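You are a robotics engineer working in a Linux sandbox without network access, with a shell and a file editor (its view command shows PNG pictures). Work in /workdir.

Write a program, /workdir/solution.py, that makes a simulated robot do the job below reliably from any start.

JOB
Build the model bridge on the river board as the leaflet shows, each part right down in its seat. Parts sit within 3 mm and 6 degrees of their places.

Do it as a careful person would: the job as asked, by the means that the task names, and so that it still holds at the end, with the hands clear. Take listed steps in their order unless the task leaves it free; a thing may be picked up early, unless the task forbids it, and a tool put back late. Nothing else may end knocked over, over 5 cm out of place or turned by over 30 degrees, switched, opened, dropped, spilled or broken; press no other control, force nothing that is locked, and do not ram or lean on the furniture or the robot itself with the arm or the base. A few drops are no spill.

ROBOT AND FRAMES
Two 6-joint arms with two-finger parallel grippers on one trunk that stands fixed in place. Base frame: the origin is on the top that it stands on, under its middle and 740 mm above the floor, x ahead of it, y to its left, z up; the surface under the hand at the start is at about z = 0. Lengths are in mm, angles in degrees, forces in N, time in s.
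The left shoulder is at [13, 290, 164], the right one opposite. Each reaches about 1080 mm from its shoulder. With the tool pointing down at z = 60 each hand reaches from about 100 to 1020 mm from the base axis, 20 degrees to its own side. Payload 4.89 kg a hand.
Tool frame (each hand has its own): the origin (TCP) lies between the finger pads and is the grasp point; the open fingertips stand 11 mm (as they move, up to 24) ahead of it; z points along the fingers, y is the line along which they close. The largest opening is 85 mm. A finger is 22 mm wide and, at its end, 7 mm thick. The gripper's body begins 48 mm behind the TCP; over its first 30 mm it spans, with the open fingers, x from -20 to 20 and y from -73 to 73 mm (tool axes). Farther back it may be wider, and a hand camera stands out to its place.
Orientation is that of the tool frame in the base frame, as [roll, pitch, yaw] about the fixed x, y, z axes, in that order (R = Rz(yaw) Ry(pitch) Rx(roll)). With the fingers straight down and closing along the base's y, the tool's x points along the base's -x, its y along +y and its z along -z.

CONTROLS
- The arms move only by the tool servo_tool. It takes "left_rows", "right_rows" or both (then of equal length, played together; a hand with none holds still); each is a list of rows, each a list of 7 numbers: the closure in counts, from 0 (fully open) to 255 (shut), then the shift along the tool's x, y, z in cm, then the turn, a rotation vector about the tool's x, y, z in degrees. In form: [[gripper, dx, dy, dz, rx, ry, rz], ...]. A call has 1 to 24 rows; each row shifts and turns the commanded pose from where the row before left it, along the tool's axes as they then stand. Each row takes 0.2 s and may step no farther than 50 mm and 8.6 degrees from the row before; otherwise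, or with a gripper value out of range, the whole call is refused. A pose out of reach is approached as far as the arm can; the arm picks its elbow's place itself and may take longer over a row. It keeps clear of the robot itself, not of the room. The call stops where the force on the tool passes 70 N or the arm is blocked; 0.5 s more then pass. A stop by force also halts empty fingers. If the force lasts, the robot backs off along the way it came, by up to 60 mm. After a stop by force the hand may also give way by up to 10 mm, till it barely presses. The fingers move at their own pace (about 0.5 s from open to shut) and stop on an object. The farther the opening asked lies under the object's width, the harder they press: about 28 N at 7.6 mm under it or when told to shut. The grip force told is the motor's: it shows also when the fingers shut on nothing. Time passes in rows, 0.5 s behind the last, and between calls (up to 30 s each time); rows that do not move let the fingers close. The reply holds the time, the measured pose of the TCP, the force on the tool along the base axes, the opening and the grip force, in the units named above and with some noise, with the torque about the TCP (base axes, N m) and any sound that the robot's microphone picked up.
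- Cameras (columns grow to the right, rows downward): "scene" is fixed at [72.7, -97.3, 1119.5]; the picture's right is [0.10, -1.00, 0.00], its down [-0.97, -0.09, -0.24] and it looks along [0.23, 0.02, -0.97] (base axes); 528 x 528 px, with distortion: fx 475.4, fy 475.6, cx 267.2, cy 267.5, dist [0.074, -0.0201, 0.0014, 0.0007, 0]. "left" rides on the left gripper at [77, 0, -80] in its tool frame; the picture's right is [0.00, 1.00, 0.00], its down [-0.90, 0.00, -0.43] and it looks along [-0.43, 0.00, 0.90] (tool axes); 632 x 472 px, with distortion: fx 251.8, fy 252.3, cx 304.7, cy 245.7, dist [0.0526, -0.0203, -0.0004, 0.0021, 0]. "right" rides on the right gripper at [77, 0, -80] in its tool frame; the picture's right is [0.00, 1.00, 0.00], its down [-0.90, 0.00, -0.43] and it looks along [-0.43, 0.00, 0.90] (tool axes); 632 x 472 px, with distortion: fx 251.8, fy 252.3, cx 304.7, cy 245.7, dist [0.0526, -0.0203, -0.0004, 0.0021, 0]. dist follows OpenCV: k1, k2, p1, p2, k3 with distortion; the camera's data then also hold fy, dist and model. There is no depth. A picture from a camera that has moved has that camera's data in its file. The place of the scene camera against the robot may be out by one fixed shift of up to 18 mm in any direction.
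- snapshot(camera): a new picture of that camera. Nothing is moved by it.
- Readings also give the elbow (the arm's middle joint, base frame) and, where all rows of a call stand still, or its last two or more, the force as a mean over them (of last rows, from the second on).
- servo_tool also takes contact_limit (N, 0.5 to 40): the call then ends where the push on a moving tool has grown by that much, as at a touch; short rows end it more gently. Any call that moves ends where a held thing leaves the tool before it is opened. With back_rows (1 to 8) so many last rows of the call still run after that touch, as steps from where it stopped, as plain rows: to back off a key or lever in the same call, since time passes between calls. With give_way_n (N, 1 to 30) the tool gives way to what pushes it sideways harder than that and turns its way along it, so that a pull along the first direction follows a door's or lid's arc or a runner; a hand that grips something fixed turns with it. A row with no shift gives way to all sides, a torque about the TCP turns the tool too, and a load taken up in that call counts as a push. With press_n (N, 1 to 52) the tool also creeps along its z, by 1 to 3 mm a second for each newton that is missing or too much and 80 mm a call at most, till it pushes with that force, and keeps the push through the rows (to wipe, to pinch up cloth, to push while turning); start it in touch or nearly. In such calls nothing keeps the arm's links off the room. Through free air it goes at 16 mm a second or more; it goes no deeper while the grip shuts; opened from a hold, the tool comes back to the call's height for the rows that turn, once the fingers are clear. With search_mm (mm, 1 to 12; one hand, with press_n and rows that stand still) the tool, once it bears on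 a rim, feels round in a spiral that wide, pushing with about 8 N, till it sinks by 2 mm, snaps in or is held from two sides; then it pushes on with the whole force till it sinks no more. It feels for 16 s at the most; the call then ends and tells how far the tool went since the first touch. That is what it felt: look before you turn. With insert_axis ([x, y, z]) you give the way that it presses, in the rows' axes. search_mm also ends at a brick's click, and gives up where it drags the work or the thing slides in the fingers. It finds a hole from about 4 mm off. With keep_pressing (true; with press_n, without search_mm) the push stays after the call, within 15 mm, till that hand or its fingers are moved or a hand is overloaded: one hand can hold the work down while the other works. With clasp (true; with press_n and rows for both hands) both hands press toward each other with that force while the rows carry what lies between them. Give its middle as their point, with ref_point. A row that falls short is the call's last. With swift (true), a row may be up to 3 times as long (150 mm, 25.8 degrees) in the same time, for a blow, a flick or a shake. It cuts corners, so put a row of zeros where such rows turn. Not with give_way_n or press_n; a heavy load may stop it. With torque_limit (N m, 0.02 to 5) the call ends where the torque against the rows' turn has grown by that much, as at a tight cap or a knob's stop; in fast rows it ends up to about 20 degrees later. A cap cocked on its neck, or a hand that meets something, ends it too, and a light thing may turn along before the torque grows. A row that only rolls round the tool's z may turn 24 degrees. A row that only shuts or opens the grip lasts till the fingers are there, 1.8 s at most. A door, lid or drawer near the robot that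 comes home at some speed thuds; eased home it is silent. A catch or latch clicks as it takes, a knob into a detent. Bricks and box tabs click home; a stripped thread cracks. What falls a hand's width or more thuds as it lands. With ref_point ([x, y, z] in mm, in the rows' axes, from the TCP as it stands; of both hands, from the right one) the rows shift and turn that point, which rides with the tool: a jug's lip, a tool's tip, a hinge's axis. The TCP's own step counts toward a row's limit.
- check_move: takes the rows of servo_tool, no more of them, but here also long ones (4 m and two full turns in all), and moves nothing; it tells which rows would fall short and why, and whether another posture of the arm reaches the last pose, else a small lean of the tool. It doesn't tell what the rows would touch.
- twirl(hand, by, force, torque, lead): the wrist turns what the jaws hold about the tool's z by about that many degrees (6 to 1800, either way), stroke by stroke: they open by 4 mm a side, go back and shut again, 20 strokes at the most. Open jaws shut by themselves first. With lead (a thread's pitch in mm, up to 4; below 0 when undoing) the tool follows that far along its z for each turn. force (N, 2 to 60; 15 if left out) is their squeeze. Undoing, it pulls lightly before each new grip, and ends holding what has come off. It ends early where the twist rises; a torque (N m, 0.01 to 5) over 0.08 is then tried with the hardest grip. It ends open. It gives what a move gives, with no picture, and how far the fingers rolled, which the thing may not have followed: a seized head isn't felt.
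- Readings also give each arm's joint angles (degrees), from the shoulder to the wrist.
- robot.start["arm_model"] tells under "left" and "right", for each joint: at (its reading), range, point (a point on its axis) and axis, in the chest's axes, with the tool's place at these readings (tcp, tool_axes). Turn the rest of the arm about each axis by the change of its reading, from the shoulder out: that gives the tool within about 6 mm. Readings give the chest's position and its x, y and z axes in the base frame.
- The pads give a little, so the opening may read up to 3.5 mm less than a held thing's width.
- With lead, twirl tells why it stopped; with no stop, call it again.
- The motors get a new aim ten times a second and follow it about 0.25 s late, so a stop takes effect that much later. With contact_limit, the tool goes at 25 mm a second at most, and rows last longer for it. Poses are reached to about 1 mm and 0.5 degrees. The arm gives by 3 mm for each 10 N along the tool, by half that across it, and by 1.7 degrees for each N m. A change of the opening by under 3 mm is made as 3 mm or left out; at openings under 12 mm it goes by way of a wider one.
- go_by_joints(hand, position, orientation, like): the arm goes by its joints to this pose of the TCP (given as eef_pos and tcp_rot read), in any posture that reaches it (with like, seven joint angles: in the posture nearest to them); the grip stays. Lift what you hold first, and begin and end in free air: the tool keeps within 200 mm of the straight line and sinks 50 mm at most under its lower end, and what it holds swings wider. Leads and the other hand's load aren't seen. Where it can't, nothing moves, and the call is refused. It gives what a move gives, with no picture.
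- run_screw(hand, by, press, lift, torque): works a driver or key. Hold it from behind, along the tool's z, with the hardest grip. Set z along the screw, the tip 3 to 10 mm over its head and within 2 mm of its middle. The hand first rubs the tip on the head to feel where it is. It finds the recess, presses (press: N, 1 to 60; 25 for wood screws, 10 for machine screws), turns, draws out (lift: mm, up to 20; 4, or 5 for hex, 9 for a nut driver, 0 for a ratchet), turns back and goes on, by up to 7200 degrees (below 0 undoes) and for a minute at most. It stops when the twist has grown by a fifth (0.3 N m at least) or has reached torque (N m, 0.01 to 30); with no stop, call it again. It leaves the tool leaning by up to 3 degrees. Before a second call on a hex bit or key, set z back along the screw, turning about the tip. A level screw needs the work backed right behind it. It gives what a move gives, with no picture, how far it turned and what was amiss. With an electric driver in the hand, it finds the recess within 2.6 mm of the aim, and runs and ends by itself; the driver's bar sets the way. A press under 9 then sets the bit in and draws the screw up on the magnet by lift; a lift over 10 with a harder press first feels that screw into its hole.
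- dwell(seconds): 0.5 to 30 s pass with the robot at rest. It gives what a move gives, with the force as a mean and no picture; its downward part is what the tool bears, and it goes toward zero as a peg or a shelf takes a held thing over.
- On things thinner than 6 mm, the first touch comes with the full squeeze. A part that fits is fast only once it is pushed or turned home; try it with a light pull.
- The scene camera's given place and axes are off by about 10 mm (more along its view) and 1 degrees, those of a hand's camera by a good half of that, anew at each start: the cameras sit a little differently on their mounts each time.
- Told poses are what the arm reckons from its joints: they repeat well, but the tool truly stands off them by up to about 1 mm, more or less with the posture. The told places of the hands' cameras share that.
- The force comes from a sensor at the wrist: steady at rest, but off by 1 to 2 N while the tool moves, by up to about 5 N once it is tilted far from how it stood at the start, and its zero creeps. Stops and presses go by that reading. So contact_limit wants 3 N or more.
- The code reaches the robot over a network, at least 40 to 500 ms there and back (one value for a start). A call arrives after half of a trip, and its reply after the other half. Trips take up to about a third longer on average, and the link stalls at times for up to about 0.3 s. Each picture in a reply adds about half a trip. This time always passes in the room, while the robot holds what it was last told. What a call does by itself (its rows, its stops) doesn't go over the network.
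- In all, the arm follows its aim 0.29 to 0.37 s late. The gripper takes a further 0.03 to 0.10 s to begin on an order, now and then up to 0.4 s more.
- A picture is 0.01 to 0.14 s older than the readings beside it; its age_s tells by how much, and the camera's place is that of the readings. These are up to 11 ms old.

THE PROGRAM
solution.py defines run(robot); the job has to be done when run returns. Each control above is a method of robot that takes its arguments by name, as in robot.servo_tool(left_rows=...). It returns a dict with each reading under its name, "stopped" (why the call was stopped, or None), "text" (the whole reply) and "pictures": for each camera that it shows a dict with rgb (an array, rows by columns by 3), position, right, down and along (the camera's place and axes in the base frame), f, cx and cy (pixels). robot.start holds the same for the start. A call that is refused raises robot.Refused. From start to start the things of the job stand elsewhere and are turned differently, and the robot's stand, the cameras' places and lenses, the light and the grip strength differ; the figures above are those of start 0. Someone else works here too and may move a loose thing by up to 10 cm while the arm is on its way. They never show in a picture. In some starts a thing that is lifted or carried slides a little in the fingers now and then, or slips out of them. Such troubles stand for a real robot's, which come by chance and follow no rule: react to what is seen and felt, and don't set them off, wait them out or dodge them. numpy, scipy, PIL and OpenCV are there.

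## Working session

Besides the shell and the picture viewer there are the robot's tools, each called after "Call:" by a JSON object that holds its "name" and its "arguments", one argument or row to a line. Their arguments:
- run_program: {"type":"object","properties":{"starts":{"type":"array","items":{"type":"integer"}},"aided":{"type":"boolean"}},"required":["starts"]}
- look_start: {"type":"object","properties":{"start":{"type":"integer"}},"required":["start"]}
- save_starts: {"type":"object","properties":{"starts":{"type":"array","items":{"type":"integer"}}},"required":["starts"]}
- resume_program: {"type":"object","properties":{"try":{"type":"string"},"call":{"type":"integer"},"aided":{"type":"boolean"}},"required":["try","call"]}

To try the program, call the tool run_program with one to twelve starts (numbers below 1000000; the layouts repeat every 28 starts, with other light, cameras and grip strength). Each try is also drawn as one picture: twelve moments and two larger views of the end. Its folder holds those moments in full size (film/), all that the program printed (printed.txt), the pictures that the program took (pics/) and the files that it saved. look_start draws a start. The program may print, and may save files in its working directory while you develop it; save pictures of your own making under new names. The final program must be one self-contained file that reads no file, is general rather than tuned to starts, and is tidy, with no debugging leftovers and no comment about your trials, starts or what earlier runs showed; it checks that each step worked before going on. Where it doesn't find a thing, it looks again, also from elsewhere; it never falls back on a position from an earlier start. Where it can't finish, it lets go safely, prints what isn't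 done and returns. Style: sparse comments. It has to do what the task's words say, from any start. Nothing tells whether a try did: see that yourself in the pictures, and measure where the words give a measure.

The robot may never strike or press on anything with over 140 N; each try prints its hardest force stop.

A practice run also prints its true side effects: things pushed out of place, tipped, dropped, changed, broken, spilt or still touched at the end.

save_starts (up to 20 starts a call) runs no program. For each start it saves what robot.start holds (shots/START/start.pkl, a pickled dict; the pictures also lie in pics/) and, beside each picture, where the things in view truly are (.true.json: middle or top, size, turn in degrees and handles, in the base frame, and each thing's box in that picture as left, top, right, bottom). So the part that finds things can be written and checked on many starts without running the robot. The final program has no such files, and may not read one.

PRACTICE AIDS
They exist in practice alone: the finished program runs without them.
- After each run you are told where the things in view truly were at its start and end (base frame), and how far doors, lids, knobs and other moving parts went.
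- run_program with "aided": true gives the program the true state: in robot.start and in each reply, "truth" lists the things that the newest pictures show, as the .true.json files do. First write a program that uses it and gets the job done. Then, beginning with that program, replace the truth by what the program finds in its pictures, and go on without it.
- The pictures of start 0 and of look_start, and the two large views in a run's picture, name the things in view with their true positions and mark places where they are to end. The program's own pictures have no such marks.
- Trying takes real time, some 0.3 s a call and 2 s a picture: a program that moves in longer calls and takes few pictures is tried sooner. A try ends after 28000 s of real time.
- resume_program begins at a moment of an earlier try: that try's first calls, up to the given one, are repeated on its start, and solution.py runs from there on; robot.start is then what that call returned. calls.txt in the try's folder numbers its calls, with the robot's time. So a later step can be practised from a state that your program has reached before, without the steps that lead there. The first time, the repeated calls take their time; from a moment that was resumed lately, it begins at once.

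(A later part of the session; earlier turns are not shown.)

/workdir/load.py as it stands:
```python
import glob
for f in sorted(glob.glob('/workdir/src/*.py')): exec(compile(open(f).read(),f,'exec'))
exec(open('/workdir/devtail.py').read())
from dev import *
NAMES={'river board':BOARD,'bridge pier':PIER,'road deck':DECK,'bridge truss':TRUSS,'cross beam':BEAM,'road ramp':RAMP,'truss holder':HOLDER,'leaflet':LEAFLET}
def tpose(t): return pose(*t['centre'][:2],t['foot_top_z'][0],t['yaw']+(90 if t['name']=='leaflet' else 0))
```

```bash
cd /workdir && cat src/h_job.py devtail.py mk.py
```

```text
# ---------------------------------------------------------------- building

HOVER = 60.0
# Sideways offsets (along the pads, across them) for further tries at a seat; at (0, 0) the hand looks again first.
NUDGES = [(0, 0), (0, 0), (1.5, 0), (-1.5, 0), (0, 0), (0, 1.3), (0, -1.3), (0, 0), (2.8, 0), (-2.8, 0)]
# Parts without a lead-in go in corner first, pitched and rolled by so much.
LEANS = {TRUSS: (0, 10), RAMP: (1.5, 4)}
BEARERS = {DECK: PIER, TRUSS: DECK, BEAM: TRUSS}


class Move:
    """Which hand takes which part how, and where it puts it."""

    def __init__(self, cost, hand, thing, index, grip, seat, turn):
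        self.cost, self.hand, self.thing, self.index, self.grip, self.seat, self.turn = cost, hand, thing, index, grip, seat, turn
        self.opening = min(85, grip.width + 20)

    def pick(self):
        return self.thing.T @ self.thing.shape.members[self.index][1] @ self.grip.T


def tightness(room, ample):
    return np.where(room > 1.5, 4 * np.maximum(1 - room / ample, 0) ** 2, np.inf)


class Builder:
    def __init__(self, robot):
        self.room = Room(robot)
        self.arms, self.built, self.failures = self.room.arms, [], []

    def open_seats(self, step):
        return [seat for seat in step[2] if not any(seat is T for _, T in self.built)]

    def kinds(self):
        """The shapes to look out for."""
        racks = [RACK] * (len(self.open_seats(STEPS[2])) == 2)
        return racks + [step[0] for step in (STEPS[1], STEPS[4], STEPS[3], STEPS[0]) if self.open_seats(step)]

    def search(self, steps, focus, width, looks):
        """Looks round until the parts for these steps are all known."""
        for _ in range(looks):
            if all(len(self.room.parts(step[0])) >= len(self.open_seats(step)) for step in steps):
                return
            view = self.room.look_further(focus, width)
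            self.room.find_leaflets(view)
            self.room.digest(view, self.kinds())
            self.room.carve(view)

    def best_move(self, step, thing, index, liked=None):
        shape, site = step[0], self.room.site.T
        place, holds = thing.T @ thing.shape.members[index][1], grips(shape)
        options = []
        for hand in (h for h in HANDS if self.room.sighted(h) >= 3):
            costs = np.array([g.cost for g in holds]) + tightness(stances(hand, [place @ g.T for g in holds]), 20)
            costs += np.linalg.norm(place[:2, 3] - SHOULDER[hand][:2]) / 700
            for seat, turn in itertools.product(self.open_seats(step), range(0, 360, shape.period)):
                target = site @ seat @ pose(yaw=turn)
                total = costs + tightness(stances(hand, [target @ g.T for g in holds]), 20)
                total += np.linalg.norm(target[:2, 3] - SHOULDER[hand][:2]) / 700 + np.linalg.norm(target[:2, 3] - place[:2, 3]) / 1000
                total += abs(wrap(heading(target) - heading(place))) / 300
                options += [Move(c, hand, thing, index, g, seat, turn) for c, g in zip(total, holds) if c < np.inf]
        for move in options:
            move.cost += sum(1.5 + 4 * (move.grip is grip) for hand, failed, grip in self.failures if (hand, failed) == (move.hand, thing))
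            move.cost -= 1.0 * (liked is not None and (move.hand, move.grip) == (liked.hand, liked.grip))
        around = bodies(self.room.others(thing) + thing.without(index)) + self.room.bounds()
        best = None
        for move in sorted(options, key=lambda m: m.cost):
            if best and best.cost <= move.cost:
                break
            rooms = {}
            for gap in (move.opening, move.grip.width + 10):
                rooms[gap] = tightness(descent_room(move.hand, move.pick(), gap, around), 10) + (gap < move.opening)
            move.opening = min(rooms, key=rooms.get)
            move.cost += rooms[move.opening]
            if move.cost < np.inf:
                move.cost += np.clip(4 - 0.4 * clearance(move.pick(), hand_cloud(move.opening), [self.room.clutter]), 0, 6)
                move.cost += tightness(descent_room(move.hand, site @ move.seat @ pose(yaw=move.turn) @ move.grip.T, move.grip.width + 8, around), 6)
            if move.cost < (best.cost if best else np.inf):
                best = move
        return best

    def approach(self, step):
        """Hovers over a part that can be taken to its seat, having seen it from there."""
        moves = [move for thing, index, _ in self.room.parts(step[0]) if (move := self.best_move(step, thing, index))]
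        # A part that is hard to place gets the first choice of a seat.
        move = min(moves, key=lambda m: m.cost if m.cost < 4 else -m.cost, default=None)
        for _ in range(4):
            if not move:
                break
            trace("move", step[0].name, move.hand, move.cost, move.pick()[:3, 3], heading(move.pick()) + 180, 180 - lean(move.pick()), move.opening)  # dev
            hand, hover = move.hand, raised(move.pick(), HOVER)
            self.arms.opening[hand] = move.opening
            if self.arms.travel(hand, hover, then=[move.pick()]):
                view = self.room.look(hand)
                there = self.room.confirm(view, move.thing)
                if not there:
                    self.room.things.remove(move.thing)
                self.room.digest(view, self.kinds())
                self.room.carve(view)
                if not there:
                    raise Setback(f"the {step[0].name} is no longer where it was", move.thing.T[:3, 3])
                if np.abs(untwist(inv(hover) @ raised(move.pick(), HOVER))).max() < 8:
                    again = self.best_move(step, move.thing, move.index, move)
                    if again and (again.hand, again.grip) == (hand, move.grip):
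                        return again
            else:
                self.failures.append((hand, move.thing, move.grip))
            move = self.best_move(step, move.thing, move.index, move)
        raise Setback(f"no way was found to take a {step[0].name} to its seat")

    def take(self, move):
        """Grips the part and lifts it."""
        hand, arms, T = move.hand, self.arms, move.pick()
        shape = move.thing.shape.members[move.index][0]
        arms.opening[hand] = move.opening
        arms.line(hand, raised(T, HOVER - 8))
        touched = arms.line(hand, T, step=6, still=2, contact_limit=8)
        # The pads centre the part and square it up; along them it stays where it stood.
        miss = untwist(inv(arms.measured(hand)) @ T)
        if not touched:
            arms.set_fingers(hand, 0)
        trace("took", touched, arms.gap(hand), miss, arms.force(hand))  # dev
        if touched or abs(arms.gap(hand) - move.grip.width) > 3.6:
            self.failures.append((hand, move.thing, move.grip))
            self.let_go(hand, move.opening)
            raise Setback(f"the {shape.name} was not gripped")
        arms.load[hand] = Load(shape, twist(miss * [1, 0, 1, 0, 1, 0]) @ inv(move.grip.T), move.grip.width)
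        self.room.things = [t for t in self.room.things if t is not move.thing] + move.thing.without(move.index)
        arms.line(hand, raised(arms.aim[hand], 24), step=8)

    def let_go(self, hand, opening):
        self.arms.set_fingers(hand, min(85, opening))
        self.arms.line(hand, raised(self.arms.aim[hand], HOVER), step=15, still=2)

    def look_with_load(self, hand):
        """A picture, and from it the pose of the held part, which may have slid along the pads."""
        view, load = self.room.look(hand), self.arms.load[hand]
        across = np.abs(load.T[1, :3]) > 0.7

        def spread(slide, squeeze, spin, skew):
            return np.r_[np.where(across, squeeze, slide), np.where(across, spin, skew)]

        around, guess = solids([self.room.site]), view.tool @ load.T
        near = Fit([view], load.shape, guess, spread(0.6, 0.3, 1.0, 0.4), around, held=True)
        wide = Fit([view], load.shape, guess, spread(5, 0.3, 6, 0.5), around, spread(8, 0, 8, 0), held=True)
        trace(" held", near.count, near.support, untwist(inv(guess) @ near.T), wide.support, untwist(inv(guess) @ wide.T))  # dev
        fit = wide if wide.support > near.support + 0.06 else near
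        load.T = inv(view.tool) @ fit.T
        view.hide(moved(load.shape.solids, fit.T))
        return view

    def bearing(self, views, shape):
        """The board's frame as the parts stand that are to bear this shape; they have a little play."""
        site = self.room.site
        fit = Fit(views, site.shape, site.upright(), (3, 3, 1, 0.15, 0.15, 1), search=(4, 4, 0, 0, 0, 1))
        trace(" site", fit.count, fit.support, untwist(inv(site.T) @ fit.T))  # dev
        if fit.support < 0.4:
            raise Setback("the board is not where it was")
        site.T = fit.T
        if shape in BEARERS:
            bearers = joined("bearers", [member for member in self.built if member[0] is BEARERS[shape]])
            rest = joined("rest", [member for member in site.shape.members if member[0] is not BEARERS[shape]])
            fit = Fit(views, bearers, site.T, (0.5, 0.5, 0.5, 0.1, 0.1, 0.3), moved(rest.solids, site.T))
            trace(" bearers", fit.count, fit.support, untwist(inv(site.T) @ fit.T))  # dev
        return fit.T

    def insert(self, hand, place, depth):
        """Lowers the held part into its seat and presses it home; tells whether it is right down."""
        arms, load = self.arms, self.arms.load[hand]
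        def show(w): trace(w, untwist(inv(place) @ arms.measured(hand) @ load.T), place[:3, :3].T @ arms.force(hand), bool(arms.reading["stopped"]))  # dev
        pitch, roll = LEANS.get(load.shape, (0, 0))
        way = np.sign([pitch, roll, 0]) * np.where(place[:3, :3].T @ (place - self.room.site.T)[:3, 3] > -2, 1, -1)
        corner = pose(*(way * load.shape.size / 2))

        def at(share, aside, height):
            tipped = pose(pitch=share * way[0] * pitch, roll=-share * way[1] * roll)
            return place @ pose(*(way * aside + height * UP)) @ corner @ tipped @ inv(corner) @ inv(load.T)

        arms.line(hand, at(1, -1.3, depth + 4))
        arms.line(hand, at(1, -1.3, depth - 5 if roll else -1.5), step=1.5 if roll else 2, contact_limit=3.5)
        show(" down")  # dev
        if roll:
            offset = arms.aim[hand] @ inv(at(1, -1.3, depth - 2))
            arms.press(hand, 3, [offset @ at(1, aside, depth - 2) for aside in (-1.3, -0.3, 0.7, 1.7)], 2)
            show(" slide")  # dev
            offset = arms.aim[hand] @ inv(at(1, 1, depth - 3))
            arms.press(hand, 6, [offset @ at(share, share, depth - 3) for share in (0.75, 0.5, 0.25, 0)], 3)
            show(" right")  # dev
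        for _ in range(3):
            arms.press(hand, 9)
            show(" press")  # dev
            if arms.force(hand)[2] > 6:
                break
        return (inv(place) @ arms.measured(hand) @ load.T)[2, 3] < 2.2

    def put(self, step, move):
        shape, depth, _ = step
        hand, arms, room = move.hand, self.arms, self.room
        seat, load = move.seat @ pose(yaw=move.turn), arms.load[hand]
        goal = room.site.T @ seat @ inv(load.T)
        cloud, obstacles = arms.cloud(hand), room.obstacles()
        above = raised(goal, depth + 35)
        nearer = -np.sign(goal[:2, 1] @ (goal[:2, 3] - arms.aim[hand][:2, 3]))
        outward = unit(room.site.T[:3, :2] @ seat[:2, 3])
        # The first look is from one side, where the part doesn't hide its seat.
        for out, side in itertools.product((0, 20), (55 * nearer, -55 * nearer, 0)):
            aside = shifted(above, side * goal[:3, 1] + out * outward)
            if clearance(between(above, aside, 10), cloud, obstacles) > 1.5 and clearance(aside, cloud, obstacles) > 13:
                if Posture(hand, aside).slack()[0] > 3 and arms.travel(hand, aside, then=[above, goal]):
                    break
        else:
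            raise Setback(f"no way was found to carry the {shape.name}")
        views = [self.look_with_load(hand)]
        place = self.bearing(views, shape) @ seat
        arms.line(hand, raised(place @ inv(load.T), depth + 30))
        for along, across in NUDGES:
            arms.line(hand, raised(place @ inv(load.T), depth + 7), step=12, still=2)
            if not along and not across:
                views = [views[0], self.look_with_load(hand)]
                place = self.bearing(views, shape) @ seat
            if self.insert(hand, shifted(place, along * unit(np.cross(goal[:3, 1], UP)) + across * goal[:3, 1]), depth):
                return
            arms.line(hand, raised(arms.aim[hand], 10), step=4)
        raise Setback(f"the {shape.name} would not go into its seat")

    def seated(self, view, shape, seat):
        site = self.room.site
        place = site.T @ seat
        around = [s for member, T in site.shape.members if T is not seat for s in moved(member.solids, site.T @ T)]
        near = Fit([view], shape, place, (0.7, 0.7, 0.7, 0.7, 0.7, 0.7), around)
        wide = Fit([view], shape, place, (4, 4, 5, 5, 5, 3), around, (3, 3, 10, 0, 0, 0))
        trace("SEATED", shape.name, near.count, near.support, untwist(inv(place) @ near.T), wide.support, untwist(inv(place) @ wide.T), self.arms.reading["t"])  # dev
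        return near.support > max(0.45, wide.support - 0.12)

    def add_part(self, step):
        REC.checkpoint(self)  # dev
        shape, site = step[0], self.room.site
        move = self.approach(step)
        self.take(move)
        self.put(step, move)
        self.let_go(move.hand, move.grip.width + 8)
        view = self.room.look(move.hand)
        site.T = Fit([view], site.shape, site.T, (3, 3, 1, 0.15, 0.15, 1), moved(shape.solids, site.T @ move.seat), (3, 3, 0, 0, 0, 1)).T
        self.seated(view, shape, move.seat)
        self.built.append((shape, move.seat))
        site.shape = joined("site", [(BOARD, pose())] + self.built)

    def recover(self, step, setback):
        self.room.looks[:] = 0
        if setback.place is not None:
            self.search([step], setback.place, 150, 3)

    def build(self):
        if not self.room.site:
            self.room.explore()
            self.search(STEPS, self.room.site.T[:3, 3], 450, 10)
        for step in STEPS:
            setbacks = 0
            while self.open_seats(step):
                try:
                    self.search([step], self.room.site.T[:3, 3], 450, 2)
                    self.add_part(step)
                except Setback as setback:
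                    print(setback)
                    trace("SETBACK", setback, self.arms.reading["t"], setback.place)  # dev
                    setbacks += 1
                    if setbacks > 3 or any(self.arms.load.values()):
                        return
                    self.recover(step, setback)
        for hand in HANDS:
            self.arms.line(hand, raised(self.arms.aim[hand], max(0.0, 260 - self.arms.aim[hand][2, 3])))


def run(robot):
    robot = REC.wrap(robot)  # dev
    if RESUME: return REC.resume(robot).build()  # dev
    Builder(robot).build()
import pickle, os, time
def trace(*a):
    def f(x):
        if isinstance(x,(float,np.floating)): return f'{x:.2f}'
        if isinstance(x,np.ndarray): return '['+' '.join(f'{v:.1f}' for v in x.ravel())+']'
        return str(x)
    with open('trace.txt','a') as fh: fh.write(f'#{REC.n} '+' '.join(map(f,a))+'\n')
class Rec:
    n=0; pics=0
    def wrap(self,robot):
        if type(robot).__name__=='Replay': return robot
        rec=self
        class R:
            Refused=robot.Refused; start=robot.start
            def __getattr__(s,name):
                def call(**kw):
                    rec.n+=1
                    try: r=getattr(robot,name)(**kw)
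                    except robot.Refused as e:
                        rec.save((name,kw,('refused',str(e)))); raise
                    rec.save((name,kw,r))
                    if name=='servo_tool' and r['stopped'] and 'contact_limit' not in kw: trace('STOP',r['stopped'][:150])
                    return r
                return call
        self.save(('start',{},robot.start)); return R()
    def save(self,item):
        with open('rec.pkl','ab') as fh: pickle.dump(item,fh)
    def view(self,v): v.n=self.n
    def fit(self,*a): pass
REC=Rec()
RESUME=None; TRIAL=None
def _known(robot):
    k={n:v for n,v in globals().items() if isinstance(v,(Shape,type)) and getattr(v,'__module__','')==Shape.__module__ or isinstance(v,Shape)}
    for i,st in enumerate(STEPS):
        for j,T in enumerate(st[2]): k[f'seat{i}_{j}']=T
        for j,g in enumerate(grips(st[0])): k[f'grip{i}_{j}']=g
    k['robot']=robot
    return k
def checkpoint(self,b):
    ids={id(v):n for n,v in _known(b.room.robot).items()}
    class P(pickle.Pickler):
        def persistent_id(s,o): return None if isinstance(o,str) else ids.get(id(o)) or ('view' if isinstance(o,View) else None)
    with open(f'ck_{self.n}.pkl','wb') as f: P(f).dump(b)
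    trace('CHECKPOINT')
def resume(self,robot):
    k=_known(robot)
    class U(pickle.Unpickler):
        def persistent_load(s,n): return k.get(n)
    b=U(open(RESUME,'rb')).load(); b.room.recent=[]; return b
Rec.checkpoint=checkpoint; Rec.resume=resume
import sys,glob,re
parts=[open(f).read().strip('\n') for f in sorted(glob.glob('/workdir/src/*.py'))]
s='\n\n\n'.join(parts)+'\n'
if 'final' in sys.argv: s=''.join(l for l in s.splitlines(True) if not l.rstrip().endswith('# dev'))
else: s+='\n\n'+open('/workdir/devtail.py').read()
for a in sys.argv[1:]:
    if a.endswith('.pkl'): s+=f'\nRESUME={"/workdir/runs/"+a!r}\n'
    elif a.endswith('.py'): s+='\n'+open(a).read()
open('/workdir/solution.py','w').write(s); compile(s,'solution.py','exec'); print(len(s.splitlines()),'lines')
```

```bash
cd /workdir && cat src/d_vision.py; cat rp.py
```

```text
# ---------------------------------------------------------------- seeing

# Log colour ratios (red to green, both to blue), measured from the table's.
CHROMA = {"table": (0.0, 0.0), "stone": (-0.01, 0.07), "road": (-0.10, -0.15), "paper": (-0.06, -0.07),
          "white": (-0.06, -0.05), "wood": (0.11, 0.30), "green": (-0.43, 0.26), "blue": (-0.45, -0.55),
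          "red": (0.85, 0.45), "yellow": (0.16, 1.10), "any": (0.0, 0.0)}
# Where each colour's pixels lie: across and along the drift of the light's colour, and in brightness.
WINDOWS = {"stone": ((-0.12, -0.09, -0.038, -0.018), (-0.04, 0.0, 0.18, 0.26)),
           "road": ((-0.07, -0.04, 0.03, 0.06), (-0.35, -0.25, -0.1, -0.05), (-2.0, -1.5, 0.25, 0.45)),
           "paper": ((-0.09, -0.06, -0.012, 0.005), (-0.2, -0.14, -0.02, 0.02), (-0.1, 0.15, 3, 4)),
           "wood": ((-0.22, -0.16, -0.03, 0.01), (0.13, 0.2, 0.5, 0.62)),
           "green": ((-0.9, -0.75, -0.42, -0.28), (0.0, 0.12, 0.4, 0.52)),
           "blue": ((-0.35, -0.25, 0.02, 0.08), (-1.2, -0.9, -0.3, -0.15)),
           "red": ((0.3, 0.45, 1.2, 1.5), (0.1, 0.25, 0.9, 1.2)),
           "yellow": ((-1.5, -1.2, -0.28, -0.19), (0.38, 0.5, 2.2, 2.6))}
COLOURS = list(CHROMA)
CHROMAS = np.array(list(CHROMA.values()))
VIVID = [COLOURS.index(c) for c in ("road", "green", "blue", "red", "yellow")]


def sample(image, uv):
    flat = uv.reshape(-1, 2).astype(np.float32)
    rows = np.resize(flat, (len(flat) // 1024 + 1, 1024, 2))
    values = cv2.remap(image, rows, None, cv2.INTER_LINEAR, borderMode=cv2.BORDER_CONSTANT)
    return values.reshape(-1, *image.shape[2:])[:len(flat)].reshape(uv.shape[:-1] + image.shape[2:])


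def cast(eye, rays, solids):
    """For each ray the depth, colour, face normal and index of the first solid that it meets."""
    depth, colour = np.full(len(rays), np.inf), np.zeros(len(rays), int)
    normal, index = np.zeros((len(rays), 3)), np.full(len(rays), -1)
    ways = unit(rays)
    for i, solid in enumerate(solids):
        middle = solid.points.mean(0) - eye
        spare = middle @ middle - ((solid.points - middle - eye) ** 2).sum(1).max()
        near = np.flatnonzero(ways @ middle > (np.sqrt(spare) if spare > 0 else -np.inf))
        if len(near):
            t, face = solid.meet(eye, rays[near])
            first = t < depth[near]
            hit = near[first]
            depth[hit], colour[hit], index[hit] = t[first], COLOURS.index(solid.colour), i
            normal[hit] = UP if solid.round else solid.planes[face[first], :3]
    return depth, colour, normal, index


def told_place(picture):
    T = np.eye(4)
    T[:3, :3] = Rotation.from_matrix(np.column_stack([picture[k] for k in ("right", "down", "along")])).as_matrix()
    T[:3, 3] = picture["position"]
    return T


class Camera:
    """A pinhole at a pose, with the parts of the picture that the robot leaves free."""

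    def __init__(self, picture, T):
        self.focal, self.centre = np.array([picture["f"], picture["fy"]]), np.array([picture["cx"], picture["cy"]])
        self.size, self.T = np.array(picture["rgb"].shape[1::-1]), T

    def project(self, points):
        local = (points - self.T[:3, 3]) @ self.T[:3, :3]
        return local[..., :2] / np.maximum(local[..., 2:], 5.0) * self.focal + self.centre, local[..., 2]

    def rays(self, uv):
        return np.c_[(uv - self.centre) / self.focal, np.ones(len(uv))] @ self.T[:3, :3].T

    def on_level(self, uv, z):
        rays = self.rays(uv)
        return self.T[:3, 3] + rays * ((z - self.T[2, 3]) / np.minimum(rays[:, 2], -0.05))[:, None]

    def cover(self, mask, points, value):
        depth = self.project(points)[1] - 8
        front, back = points[depth > 0], points[depth <= 0]
        if len(front):
            share = depth[depth > 0, None] / (depth[depth > 0, None] - depth[depth <= 0])
            cut = front[:, None] + share[..., None] * (back - front[:, None])
            uv = self.project(np.r_[front, cut.reshape(-1, 3)])[0]
            cv2.fillConvexPoly(mask, cv2.convexHull(uv.round().astype(np.int32)), value)


class View(Camera):
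    """One picture, straightened and prepared for finding colours and edges."""

    def __init__(self, picture, told, mount, grey, gripper, links):
        super().__init__(picture, told @ mount)
        self.told = told
        K = np.array([[self.focal[0], 0, self.centre[0]], [0, self.focal[1], self.centre[1]], [0, 0, 1]])
        maps = cv2.initUndistortRectifyMap(K, np.array(picture["dist"], float), None, K, tuple(self.size), cv2.CV_32FC1)
        self.rgb = cv2.remap(picture["rgb"], *maps, cv2.INTER_CUBIC, borderMode=cv2.BORDER_REPLICATE)
        free = cv2.remap(np.ones(self.rgb.shape[:2], np.uint8), *maps, cv2.INTER_NEAREST)
        ball = unit(box_points((-1, 0, 1), (-1, 0, 1), (-1, 0, 1)))
        for a, b, radius in links:
            self.cover(free, np.vstack([a + (b - a) * t + (radius + 4) * ball for t in (0, 0.25, 0.5, 0.75, 1)]), 0)
        self.room = cv2.erode(free, np.ones((5, 5)), borderValue=0).astype(np.float32)
        for solid in gripper:
            self.cover(free, solid.points, 0)
        self.free = cv2.erode(free, np.ones((13, 13)), borderValue=1) * self.room
        self.gripper = gripper

        sharp = cv2.GaussianBlur(self.rgb.astype(np.float32), (0, 0), 0.6)
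        self.scale = cv2.GaussianBlur(sharp.mean(2), (0, 0), 3.0) + 25
        self.slopes = [cv2.Sobel(sharp, cv2.CV_32F, i, 1 - i, scale=1 / 8) for i in (1, 0)]
        logs = np.log(cv2.GaussianBlur(sharp, (0, 0), 0.8) + 4)
        chroma = np.dstack([logs[..., 0] - logs[..., 1], logs[..., :2].mean(2) - logs[..., 2]])
        self.light = logs.mean(2)
        usable = (self.free > 0) & (self.light > 4.0) & (self.light < 5.45)
        values, self.grey = chroma[usable][::7], np.array(grey, np.float32)
        for width in (0.09, 0.06, 0.04, 0.04):
            alike = np.abs(values - self.grey).max(1) < width
            if alike.sum() > 0.2 * len(values) > 0:
                self.grey = np.median(values[alike], 0)
        self.chroma = chroma - self.grey
        self.light -= np.median(self.light[usable][::7][alike]) if alike.any() else 4.8

    def hide(self, solids):
        """Leaves out the part of the picture that a held thing covers."""
        mask = np.ones(self.free.shape, np.uint8)
        for solid in solids:
            self.cover(mask, solid.points, 0)
        self.free = self.free * cv2.erode(mask, np.ones((9, 9)), borderValue=1)

    def likeness(self):
        """For each colour, how much each pixel looks like it."""
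        a, b = cv2.split(cv2.GaussianBlur(self.chroma, (0, 0), 0.7))
        maps = np.zeros((len(COLOURS), *a.shape), np.float16)
        for name, windows in WINDOWS.items():
            shares = [np.interp(v, w, (0, 1, 1, 0)) for v, w in zip((a - 0.65 * b, b, self.light), windows)]
            maps[COLOURS.index(name)] = np.min(shares, 0)
        return maps


class Edges:
    """The bits of a shape's edges that ought to show in a view, and what the picture holds across each."""

    def __init__(self, view, shape, T, others, reach, held=False):
        points = apply(T, shape.points)
        uv, depth = view.project(points)
        along = view.project(points + shape.tangents @ T[:3, :3].T)[0] - uv
        normal = unit(along)[:, ::-1] * [1, -1]
        keep = (depth > 25) & (np.linalg.norm(along, axis=1) * depth > 0.3 * view.focal[0])
        keep = np.flatnonzero(keep & (sample(view.room if held else view.free, uv) > 0.99))
        uv, depth, normal = uv[keep], depth[keep], normal[keep]
        solids = [s.moved(T) for s in shape.solids] + others + (view.gripper if held else [])
        rays = view.rays(np.vstack([uv - 1.4 * normal, uv, uv + 1.4 * normal]))
        met, colour, face, index = (v.reshape(3, len(uv), *v.shape[1:]) for v in cast(view.T[:3, 3], rays, solids))
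        own = (index >= 0) & (index < len(shape.solids))
        shown = (met[1] > depth - 0.8) & (own[0] | own[2]) & ~(~own & (met < depth - 1.5)).any(0)
        shown &= ~(own & (colour == COLOURS.index("any")))[::2].any(0)
        crease = (colour[0] == colour[2]) & own[0] & own[2]
        shown &= ~crease | (dot(face[0], face[2]) < 0.8)
        keep, uv, depth, normal = keep[shown], uv[shown], depth[shown], normal[shown]
        self.uv, self.normal, self.count, self.keep = uv, normal, len(uv), keep
        self.weight = shape.weights[keep] * np.where(crease[shown], 0.6, 1.0) * np.where(points[keep, 2] < 3, 0.4, 1.0)
        self.outward = (own[0] * 1.0 - own[2])[shown]

        pull = np.c_[normal * view.focal, -dot(normal, uv - view.centre)] / depth[:, None] @ view.T[:3, :3].T @ T[:3, :3]
        self.jacobian = np.c_[pull, np.radians(np.cross(shape.points[keep], pull))]
        self.reach = reach
        across = uv[:, None] + np.arange(-reach - 2, reach + 3)[:, None] * normal[:, None]
        (gx, gy), (nx, ny) = (sample(g, across) for g in view.slopes), normal.T[:, :, None, None]
        steep, sideways = gx * nx + gy * ny, gx * ny - gy * nx
        colour, own = colour[::2, shown], own[::2, shown]
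        contrast = CHROMAS[colour[1]] - CHROMAS[colour[0]]
        size = np.linalg.norm(contrast, axis=1)[:, None]

        # Next to a strong colour, a mix of the channels that is blind to the other side ignores its shading too.
        a, b = (CHROMAS[colour] + view.grey).transpose(2, 0, 1)
        tints = unit(np.exp(np.stack([a / 2, -a / 2, -b], -1)))
        vivid = (own & np.isin(colour, VIVID)).astype(float)
        sign = (vivid[1] - vivid[0])[:, None] * (size > 0.35)
        mix = sign * (np.where(sign > 0, tints[1], tints[0]) - dot(*tints)[:, None] * np.where(sign > 0, tints[0], tints[1]))
        slope, sideways = (np.where(sign != 0, dot(g, unit(mix)[:, None]), np.sqrt((g * g).mean(-1))) for g in (steep, sideways))
        rounded = (colour == COLOURS.index("stone")).all(0)
        slope[rounded] = 1.4 * ndimage.gaussian_filter1d(slope[rounded], 1.3)
        faint = np.where(sign != 0, 0.012 + 0.04 * np.linalg.norm(mix, axis=1)[:, None], 0.016)
        strength = (np.maximum(slope - 0.7 * np.abs(sideways), 0) / (sample(view.scale, across) + 1e-3))[:, 2:-2] ** 2
        chroma = sample(view.chroma, across)
        share = dot(chroma[:, 4:] - chroma[:, :-4], contrast[:, None]) / (size ** 2 + 1e-9)
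        doubt = np.clip(1 - size / 0.25, 0.05, 1)
        before, middle, after = slope[:, 1:-3], slope[:, 2:-2], slope[:, 3:-1]
        peak = (middle > before) & (middle >= after) & (sample(view.room, across)[:, 2:-2] > 0.99)
        self.response = peak * strength / (strength + faint ** 2) * (doubt + (1 - doubt) * np.clip(share / 0.35, 0, 1))
        offset = 0.5 * (before - after) / np.minimum(before - 2 * middle + after, -1e-6)
        self.place = np.arange(-reach, reach + 1) + np.clip(offset, -0.5, 0.5)

    def votes(self, changes, blur):
        """How well the picture bears out each of these small changes of the pose."""
        table = cv2.GaussianBlur(self.response * self.weight[:, None], (2 * int(3 * blur) + 1, 1), blur) * blur * 2.5
        table = np.pad(np.minimum(table, 1), ((0, 0), (1, 1))).astype(np.float32)
        at = np.clip((changes @ self.jacobian.T + self.reach + 1.5).astype(int), 0, 2 * self.reach + 2)
        return table[np.arange(self.count), at].sum(1)

    def matches(self, change, width):
        expected = self.jacobian @ change[:6] + self.outward * change[6]
        score = self.response * np.exp(-0.5 * ((self.place - expected[:, None]) / width) ** 2)
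        best = np.arange(self.count), score.argmax(1)
        return self.place[best], score[best] * self.weight


class Fit:
    """A shape's pose, drawn onto the edges in some views.

    spread: how far the guess may be off along and about the shape's axes; search: how far to scan for it."""

    def __init__(self, views, shape, guess, spread, others=(), search=(0, 0, 0, 0, 0, 0), held=False):
        self.T, self.shape, others = guess, shape, list(others)
        search = np.array(search, float)
        for span in (search, search / 3) if search.any() else ():
            edges = [Edges(v, shape, self.T, others, 24, held) for v in views]
            jacobian = np.vstack([e.jacobian for e in edges])
            if len(jacobian) < 12:
                break
            pixels = span * np.sqrt((jacobian ** 2).mean(0))
            blur = max(1.0, pixels.max() / 9)
            steps = [np.linspace(-s, s, 2 * int(np.ceil(p / blur)) + 1) for s, p in zip(span, pixels)]
            changes = np.stack(np.meshgrid(*steps), -1).reshape(-1, 6).astype(np.float32)
            votes = sum(e.votes(changes, blur) for e in edges if e.count)
            self.T = self.T @ twist(changes[(votes * (1 - 0.03 * ((changes / (search + 1e-9)) ** 2).sum(1))).argmax()])
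        # A seventh unknown lets the whole outline seem a little fatter or thinner than it is.
        prior = np.diag(1 / np.r_[spread, 0.25] ** 2)
        for widths in ((2.0, 1.5, 1.2, 1.0), (1.2, 0.9, 0.7, 0.7)):
            self.edges = [Edges(v, shape, self.T, others, 5, held) for v in views]
            jacobian, change = np.vstack([np.c_[e.jacobian, e.outward] for e in self.edges]), np.zeros(7)
            for width in widths:
                place, weight = map(np.concatenate, zip(*(e.matches(change, width) for e in self.edges)))
                trust = weight / (0.3 ** 2 * max(1.0, weight.sum() / 40))
                normal = jacobian.T * trust @ jacobian + prior
                change = np.linalg.solve(normal, jacobian.T * trust @ place - prior @ np.r_[untwist(inv(guess) @ self.T), 0])
            self.T = self.T @ twist(change)
        self.count = len(jacobian)
        self.support = weight.sum() / max(sum(e.weight.sum() for e in self.edges), 8)
        self.covariance = np.linalg.inv(normal)[:6, :6]
        self.doubt = np.sqrt(np.diag(self.covariance))


class Template:
    """A shape as spots of colour within a ring that is free of its main colour, from any side."""

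    def __init__(self, shape):
        self.shape, self.aspects = shape, {}
        self.stride = float(np.clip(shape.size[:2].min() / 4, 4, 20))
        spots, colours, area = self.spots(UP)
        shares = np.bincount(colours, minlength=len(COLOURS)) / len(colours)
        self.main = int(np.argmax(shares * np.where(np.array(COLOURS) == "wood", 0.1, 1)))
        self.level, self.area = spots[colours == self.main, 2].mean(), area * shares[self.main]
        self.painted = np.vstack([s.points for s in shape.solids if s.colour == COLOURS[self.main]])

    def spots(self, toward):
        across = np.linalg.svd(toward[None])[2][1:]
        flat = self.shape.hull.points @ across.T
        lattice = np.arange(300)[:, None] * [0.7549, 0.5698] % 1
        eye = 1e5 * toward
        rays = ((flat.min(0) + lattice * np.ptp(flat, axis=0)) @ across - eye) / 1e5
        depth, colour, _, index = cast(eye, rays, self.shape.solids)
        shown = (index >= 0) & np.isin(colour, [COLOURS.index(c) for c in WINDOWS])
        return eye + rays[shown] * depth[shown, None], colour[shown], shown.mean() * np.ptp(flat, axis=0).prod()

    def aspect(self, toward):
        key = round(np.degrees(np.arctan2(toward[1], toward[0])) / 20), round(np.degrees(np.arccos(unit(toward)[2])) / 12)
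        if key not in self.aspects:
            toward = pose(yaw=20 * key[0], pitch=12 * key[1])[:3, 2]
            spots, colours, _ = self.spots(toward)
            ways = disc(1, 0, 24)[:, :2] @ np.linalg.svd(toward[None])[2][1:]
            corners = (self.painted[(ways @ self.painted.T).argmax(1)] + self.stride * ways)[np.r_[:24, 0]]
            run = np.r_[0, np.linalg.norm(np.diff(corners, axis=0), axis=1).cumsum()]
            ring = np.column_stack([np.interp(np.linspace(0, run[-1], 40, endpoint=False), run, c) for c in corners.T])
            self.aspects[key] = np.r_[np.resize(spots, (80, 3)), ring], np.r_[np.resize(colours, 80), np.full(40, self.main)]
        return self.aspects[key]

    def scores(self, views, places, yaws):
        """For each heading and place: how well the colours agree, and what share of the spots is in sight."""
        places, agreement, seen = np.array(places), 0, 0
        for view in views:
            toward = view.T[:3, 3] - places.mean(0) - self.level * UP
            turns = [pose(yaw=yaw)[:3, :3] for yaw in yaws]
            points, colours = zip(*(self.aspect(toward @ R) for R in turns))
            points = np.array(points) @ np.transpose(turns, (0, 2, 1))
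            uv = view.project(points[:, None] + places[:, None])[0]
            u, v = (np.clip(uv[..., i] + 0.5, 0, view.size[i] - 1).astype(int) for i in (0, 1))
            free = view.free[v, u]
            alike = view.likeness[np.array(colours)[:, None], v, u] * free
            agreement += alike[..., :80].mean(-1) - alike[..., 80:].mean(-1)
            seen += free[..., :80].mean(-1)
        return agreement / np.maximum(seen, 0.6), seen

    def agreement(self, views, T):
        return [float(v[0, 0]) for v in self.scores(views, [T[:3, 3]], [heading(T)])]

    def seeds(self, view, unexplained, level):
        """Places of the patches of its main colour that are near enough and of a likely size."""
        mask = ((view.likeness[self.main] > 0.5) & unexplained).astype(np.uint8)
        mask = cv2.morphologyEx(mask, cv2.MORPH_OPEN, np.ones((3, 3)))
        labels = cv2.connectedComponents(cv2.dilate(mask, np.ones((5, 5))))[1]
        found = []
        for i, box in enumerate(ndimage.find_objects(labels), 1):
            v, u = np.nonzero((labels[box] == i) & (mask[box] > 0))
            points = view.on_level(np.c_[u + box[1].start, v + box[0].start], level + self.level)
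            area = (view.project(points)[1] ** 3).sum() / view.focal.prod() / max(view.T[2, 3] - level - self.level, 30)
            middle = np.median(points, 0)
            near = np.linalg.norm(middle - view.T[:3, 3]) < 500 + self.shape.size.max()
            if area > 0.15 * self.area and len(u) > 25 and near:
                found.append((abs(np.log(area / self.area)), middle))
        return [middle for _, middle in sorted(found, key=lambda f: f[0])[:6]]

    def guesses(self, views, seed, level, yaws=None):
        """The few likeliest poses round a seed."""
        turn = float(np.clip(1200 / self.shape.size[:2].max(), 5, 15))
        yaws = np.arange(0, self.shape.period, turn) if yaws is None else yaws

        def scan(middle, reach, stride, yaws):
            steps = stride * np.arange(-int(reach / stride), int(reach / stride) + 1)
            places = box_points(middle[0] + steps, middle[1] + steps, (level,))
            return places, self.scores(views, places, yaws)[0]

        places, score = scan(seed, 0.45 * self.shape.size.max(), 1.5 * self.stride, yaws)
        found, least = [], max(0.3, 0.75 * score.max())
        while len(found) < 3 and score.max() > least:
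            i, j = np.unravel_index(score.argmax(), score.shape)
            alike = np.abs(wrap(yaws - yaws[i], self.shape.period)) < 25
            score[alike[:, None] & (np.linalg.norm(places - places[j], axis=1) < 2.4 * self.stride)] = 0
            finer = yaws[i] + np.arange(-3, 4) * turn / 2
            near, fine = scan(places[j], 1.5 * self.stride, self.stride / 2, finer)
            i, j = np.unravel_index(fine.argmax(), fine.shape)
            found.append(pose(*near[j], finer[i]))
        return found

    def find(self, views, seed, level=0.0, spread=(1, 0.3), yaws=None):
        """The best fit round a seed, if the edges and the colours bear it out."""
        search = (self.stride, self.stride, 3 * (spread[0] > 3) * spread[0] / 2, 0, 0, np.clip(900 / self.shape.size.max(), 3, 12))
        fits = [Fit(views, self.shape, T, (10, 10, spread[0], spread[1], spread[1], 8), search=search)
                for T in self.guesses(views, seed, level, yaws)]
        for fit in fits:
            fit.colour, fit.seen = self.agreement(views, fit.T)
        return max(fits, key=lambda fit: fit.support + 0.5 * fit.colour, default=None)


template = functools.cache(Template)


def calibrate(sightings, board):
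    """The mounts of the cameras and the place of the board that best explain its fits in views from many sides."""
    cameras = sorted({sighting[0] for sighting in sightings})
    terms = []
    for camera, told, seen, covariance in sightings:
        lever = inv(seen)
        sway = np.column_stack([untwist(lever @ twist(v) @ inv(lever)) for v in np.diag([0.35] * 3 + [0.04] * 3)])
        spread = covariance + sway @ sway.T
        terms.append((6 * cameras.index(camera) + 3, told, seen, np.linalg.inv(np.linalg.cholesky(spread))))

    def errors(x):
        place = board @ pose(x[0], x[1], 0, x[2])
        misses = [w @ untwist(inv(told @ twist(x[i:i + 6]) @ seen) @ place) for i, told, seen, w in terms]
        return np.concatenate(misses + [(x[3:].reshape(-1, 6) / [5, 5, 5, 0.6, 0.6, 0.6]).ravel()])

    x = least_squares(errors, np.zeros(3 + 6 * len(cameras)), loss="soft_l1", f_scale=2.0).x
    return {c: twist(x[3 + 6 * i:9 + 6 * i]) for i, c in enumerate(cameras)}, board @ pose(x[0], x[1], 0, x[2])
exec(open('/workdir/load.py').read())
def records(run):
    out=[]
    with open(f'/workdir/runs/{run}/rec.pkl','rb') as f:
        while True:
            try: out.append(pickle.load(f))
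            except EOFError: return out
import time
def trace(*a):
    print(' '.join(f'{x:.2f}' if isinstance(x,(float,np.floating)) else str(np.round(x,1)) if isinstance(x,np.ndarray) else str(x) for x in a))
class Fake:
    Refused=RuntimeError
    def __init__(s,R): s.R=R; s.start=R[0][2]; s.i=0
    def snapshot(s,camera): return s.R[s.i][2]
def state(run,n=None):
    global RESUME
    R=records(run); cks=sorted(int(f.split('_')[-1][:-4]) for f in glob.glob(f'/workdir/runs/{run}/ck_*.pkl'))
    c=max([k for k in cks if n is None or k<=n] or cks[:1]); RESUME=f'/workdir/runs/{run}/ck_{c}.pkl'
    return R,REC.resume(Fake(R))
def viewat(b,i):
    R=b.room.robot.R; assert R[i][0]=='snapshot',[k for k in range(max(0,i-8),min(len(R),i+8)) if R[k][0]=='snapshot']
    b.room.robot.i=i; b.arms.reading=next(r[2] for r in R[i::-1] if r[0] in('servo_tool','start','dwell','go_by_joints'))
    return b.room.look(R[i][1]['camera'])
def draw(v,fits=(),z=2,crop=False,mask=False,gain=1.25):
    im=np.clip(cv2.cvtColor(v.rgb,cv2.COLOR_RGB2BGR).astype(np.float32)*gain,0,255)
    if mask: im[...,0]+=60*(1-v.free)
    im=cv2.resize(np.clip(im,0,255).astype(np.uint8),None,fx=z,fy=z,interpolation=cv2.INTER_CUBIC); al=[]
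    for f in fits:
        e=Edges(v,f.shape,f.T,getattr(f,'others',[]),5,getattr(f,'held',False)); pl,w=e.matches(np.zeros(7),0.7)
        for p,q in zip(e.uv,w/e.weight):
            c=(0,255,0) if q>0.5 else (0,255,255) if q>0.2 else (255,0,255)
            cv2.circle(im,tuple(np.round(((p+0.5)*z-0.5)*8).astype(int)),8,c,-1,cv2.LINE_AA,3)
        al.append(e.uv)
    if crop and sum(map(len,al)):
        al=np.vstack(al)*z; a=np.maximum(al.min(0)-30,0).astype(int); b=(al.max(0)+30).astype(int); im=im[a[1]:b[1],a[0]:b[0]]
    return im
```

Call:
{"name": "run_program", "arguments": {
  "starts": [0,2]
}}

```text
start 0: the program ran to its end; ended at 401 s after 250 calls; force stops 0; side effects: none; picture: runs/011_start0/film.png
truly, at the start (base frame, mm): river board middle [198.0, 80.0, 10.0], turned 75.0 degrees; bridge pier middle [454.0, 220.0, 23.0], turned -143.0 degrees; road ramp middle [203.0, -286.0, 24.0], turned 10.0 degrees; bridge pier middle [461.0, 317.0, 23.0], turned -171.0 degrees; road ramp middle [366.0, -448.0, 24.0], turned 16.0 degrees; road deck middle [290.0, 425.0, 7.0], turned -31.0 degrees; bridge truss middle [410.0, -4.0, 48.0], turned -113.0 degrees; bridge truss middle [451.0, -21.0, 48.0], turned -113.0 degrees; cross beam middle [445.0, 116.0, 10.0], turned -127.0 degrees; cross beam middle [450.0, -378.0, 10.0], turned -112.0 degrees; cross beam middle [488.0, -232.0, 10.0], turned -99.0 degrees; leaflet middle [615.0, 6.0, 133.0], turned -89.0 degrees; truss holder middle [430.0, -13.0, 13.0], turned -113.0 degrees
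truly, at the end (base frame, mm): river board middle [199.0, 80.0, 10.0], turned 75.0 degrees; bridge pier middle [222.0, 165.0, 37.0], turned -105.0 degrees; road ramp middle [241.0, 234.0, 38.0], turned -105.0 degrees; bridge pier middle [175.0, -5.0, 37.0], turned -105.0 degrees; road ramp middle [156.0, -74.0, 38.0], turned 75.0 degrees; road deck middle [198.0, 80.0, 55.0], turned -105.0 degrees; bridge truss middle [219.0, 74.0, 89.0], turned -105.0 degrees; bridge truss middle [177.0, 86.0, 89.0], turned -105.0 degrees; cross beam middle [210.0, 120.0, 122.0], turned -105.0 degrees; cross beam middle [199.0, 80.0, 122.0], turned -105.0 degrees; cross beam middle [187.0, 39.0, 122.0], turned -105.0 degrees; truss holder middle [430.0, -13.0, 13.0], turned -113.0 degrees

start 2: the program ran to its end; ended at 119 s after 71 calls; force stops 0; side effects: bridge pier1 is still touched; picture: runs/011_start2/film.png
truly, at the start (base frame, mm): river board middle [199.0, 34.0, 10.0], turned 80.0 degrees; bridge pier middle [314.0, 323.0, 23.0], turned -107.0 degrees; road ramp middle [282.0, -327.0, 24.0], turned 92.0 degrees; bridge pier middle [409.0, 339.0, 23.0], turned 141.0 degrees; road ramp middle [121.0, -297.0, 24.0], turned 140.0 degrees; road deck middle [387.0, 471.0, 7.0], turned -20.0 degrees; bridge truss middle [348.0, 44.0, 48.0], turned -97.0 degrees; bridge truss middle [392.0, 39.0, 48.0], turned -97.0 degrees; cross beam middle [395.0, -198.0, 10.0], turned -140.0 degrees; cross beam middle [355.0, -92.0, 10.0], turned -59.0 degrees; cross beam middle [461.0, -264.0, 10.0], turned 53.0 degrees; leaflet middle [556.0, 60.0, 133.0], turned -87.0 degrees; truss holder middle [370.0, 42.0, 13.0], turned -97.0 degrees
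truly, at the end (base frame, mm): river board middle [199.0, 34.0, 10.0], turned 80.0 degrees; bridge pier middle [211.0, 135.0, 32.0], turned 99.0 degrees; road ramp middle [282.0, -327.0, 24.0], turned 92.0 degrees; bridge pier middle [214.0, 119.0, 67.0], turned 80.0 degrees; road ramp middle [121.0, -297.0, 24.0], turned 140.0 degrees; bridge truss middle [348.0, 44.0, 48.0], turned -97.0 degrees; bridge truss middle [392.0, 39.0, 48.0], turned -97.0 degrees; cross beam middle [395.0, -198.0, 10.0], turned -140.0 degrees; cross beam middle [355.0, -92.0, 10.0], turned -59.0 degrees; cross beam middle [461.0, -264.0, 10.0], turned 53.0 degrees; truss holder middle [370.0, 42.0, 13.0], turned -97.0 degrees; leaflet middle [556.0, 60.0, 133.0], turned -87.0 degrees
the pier slipped out of the left hand
the left hand was stopped: it fell short
```

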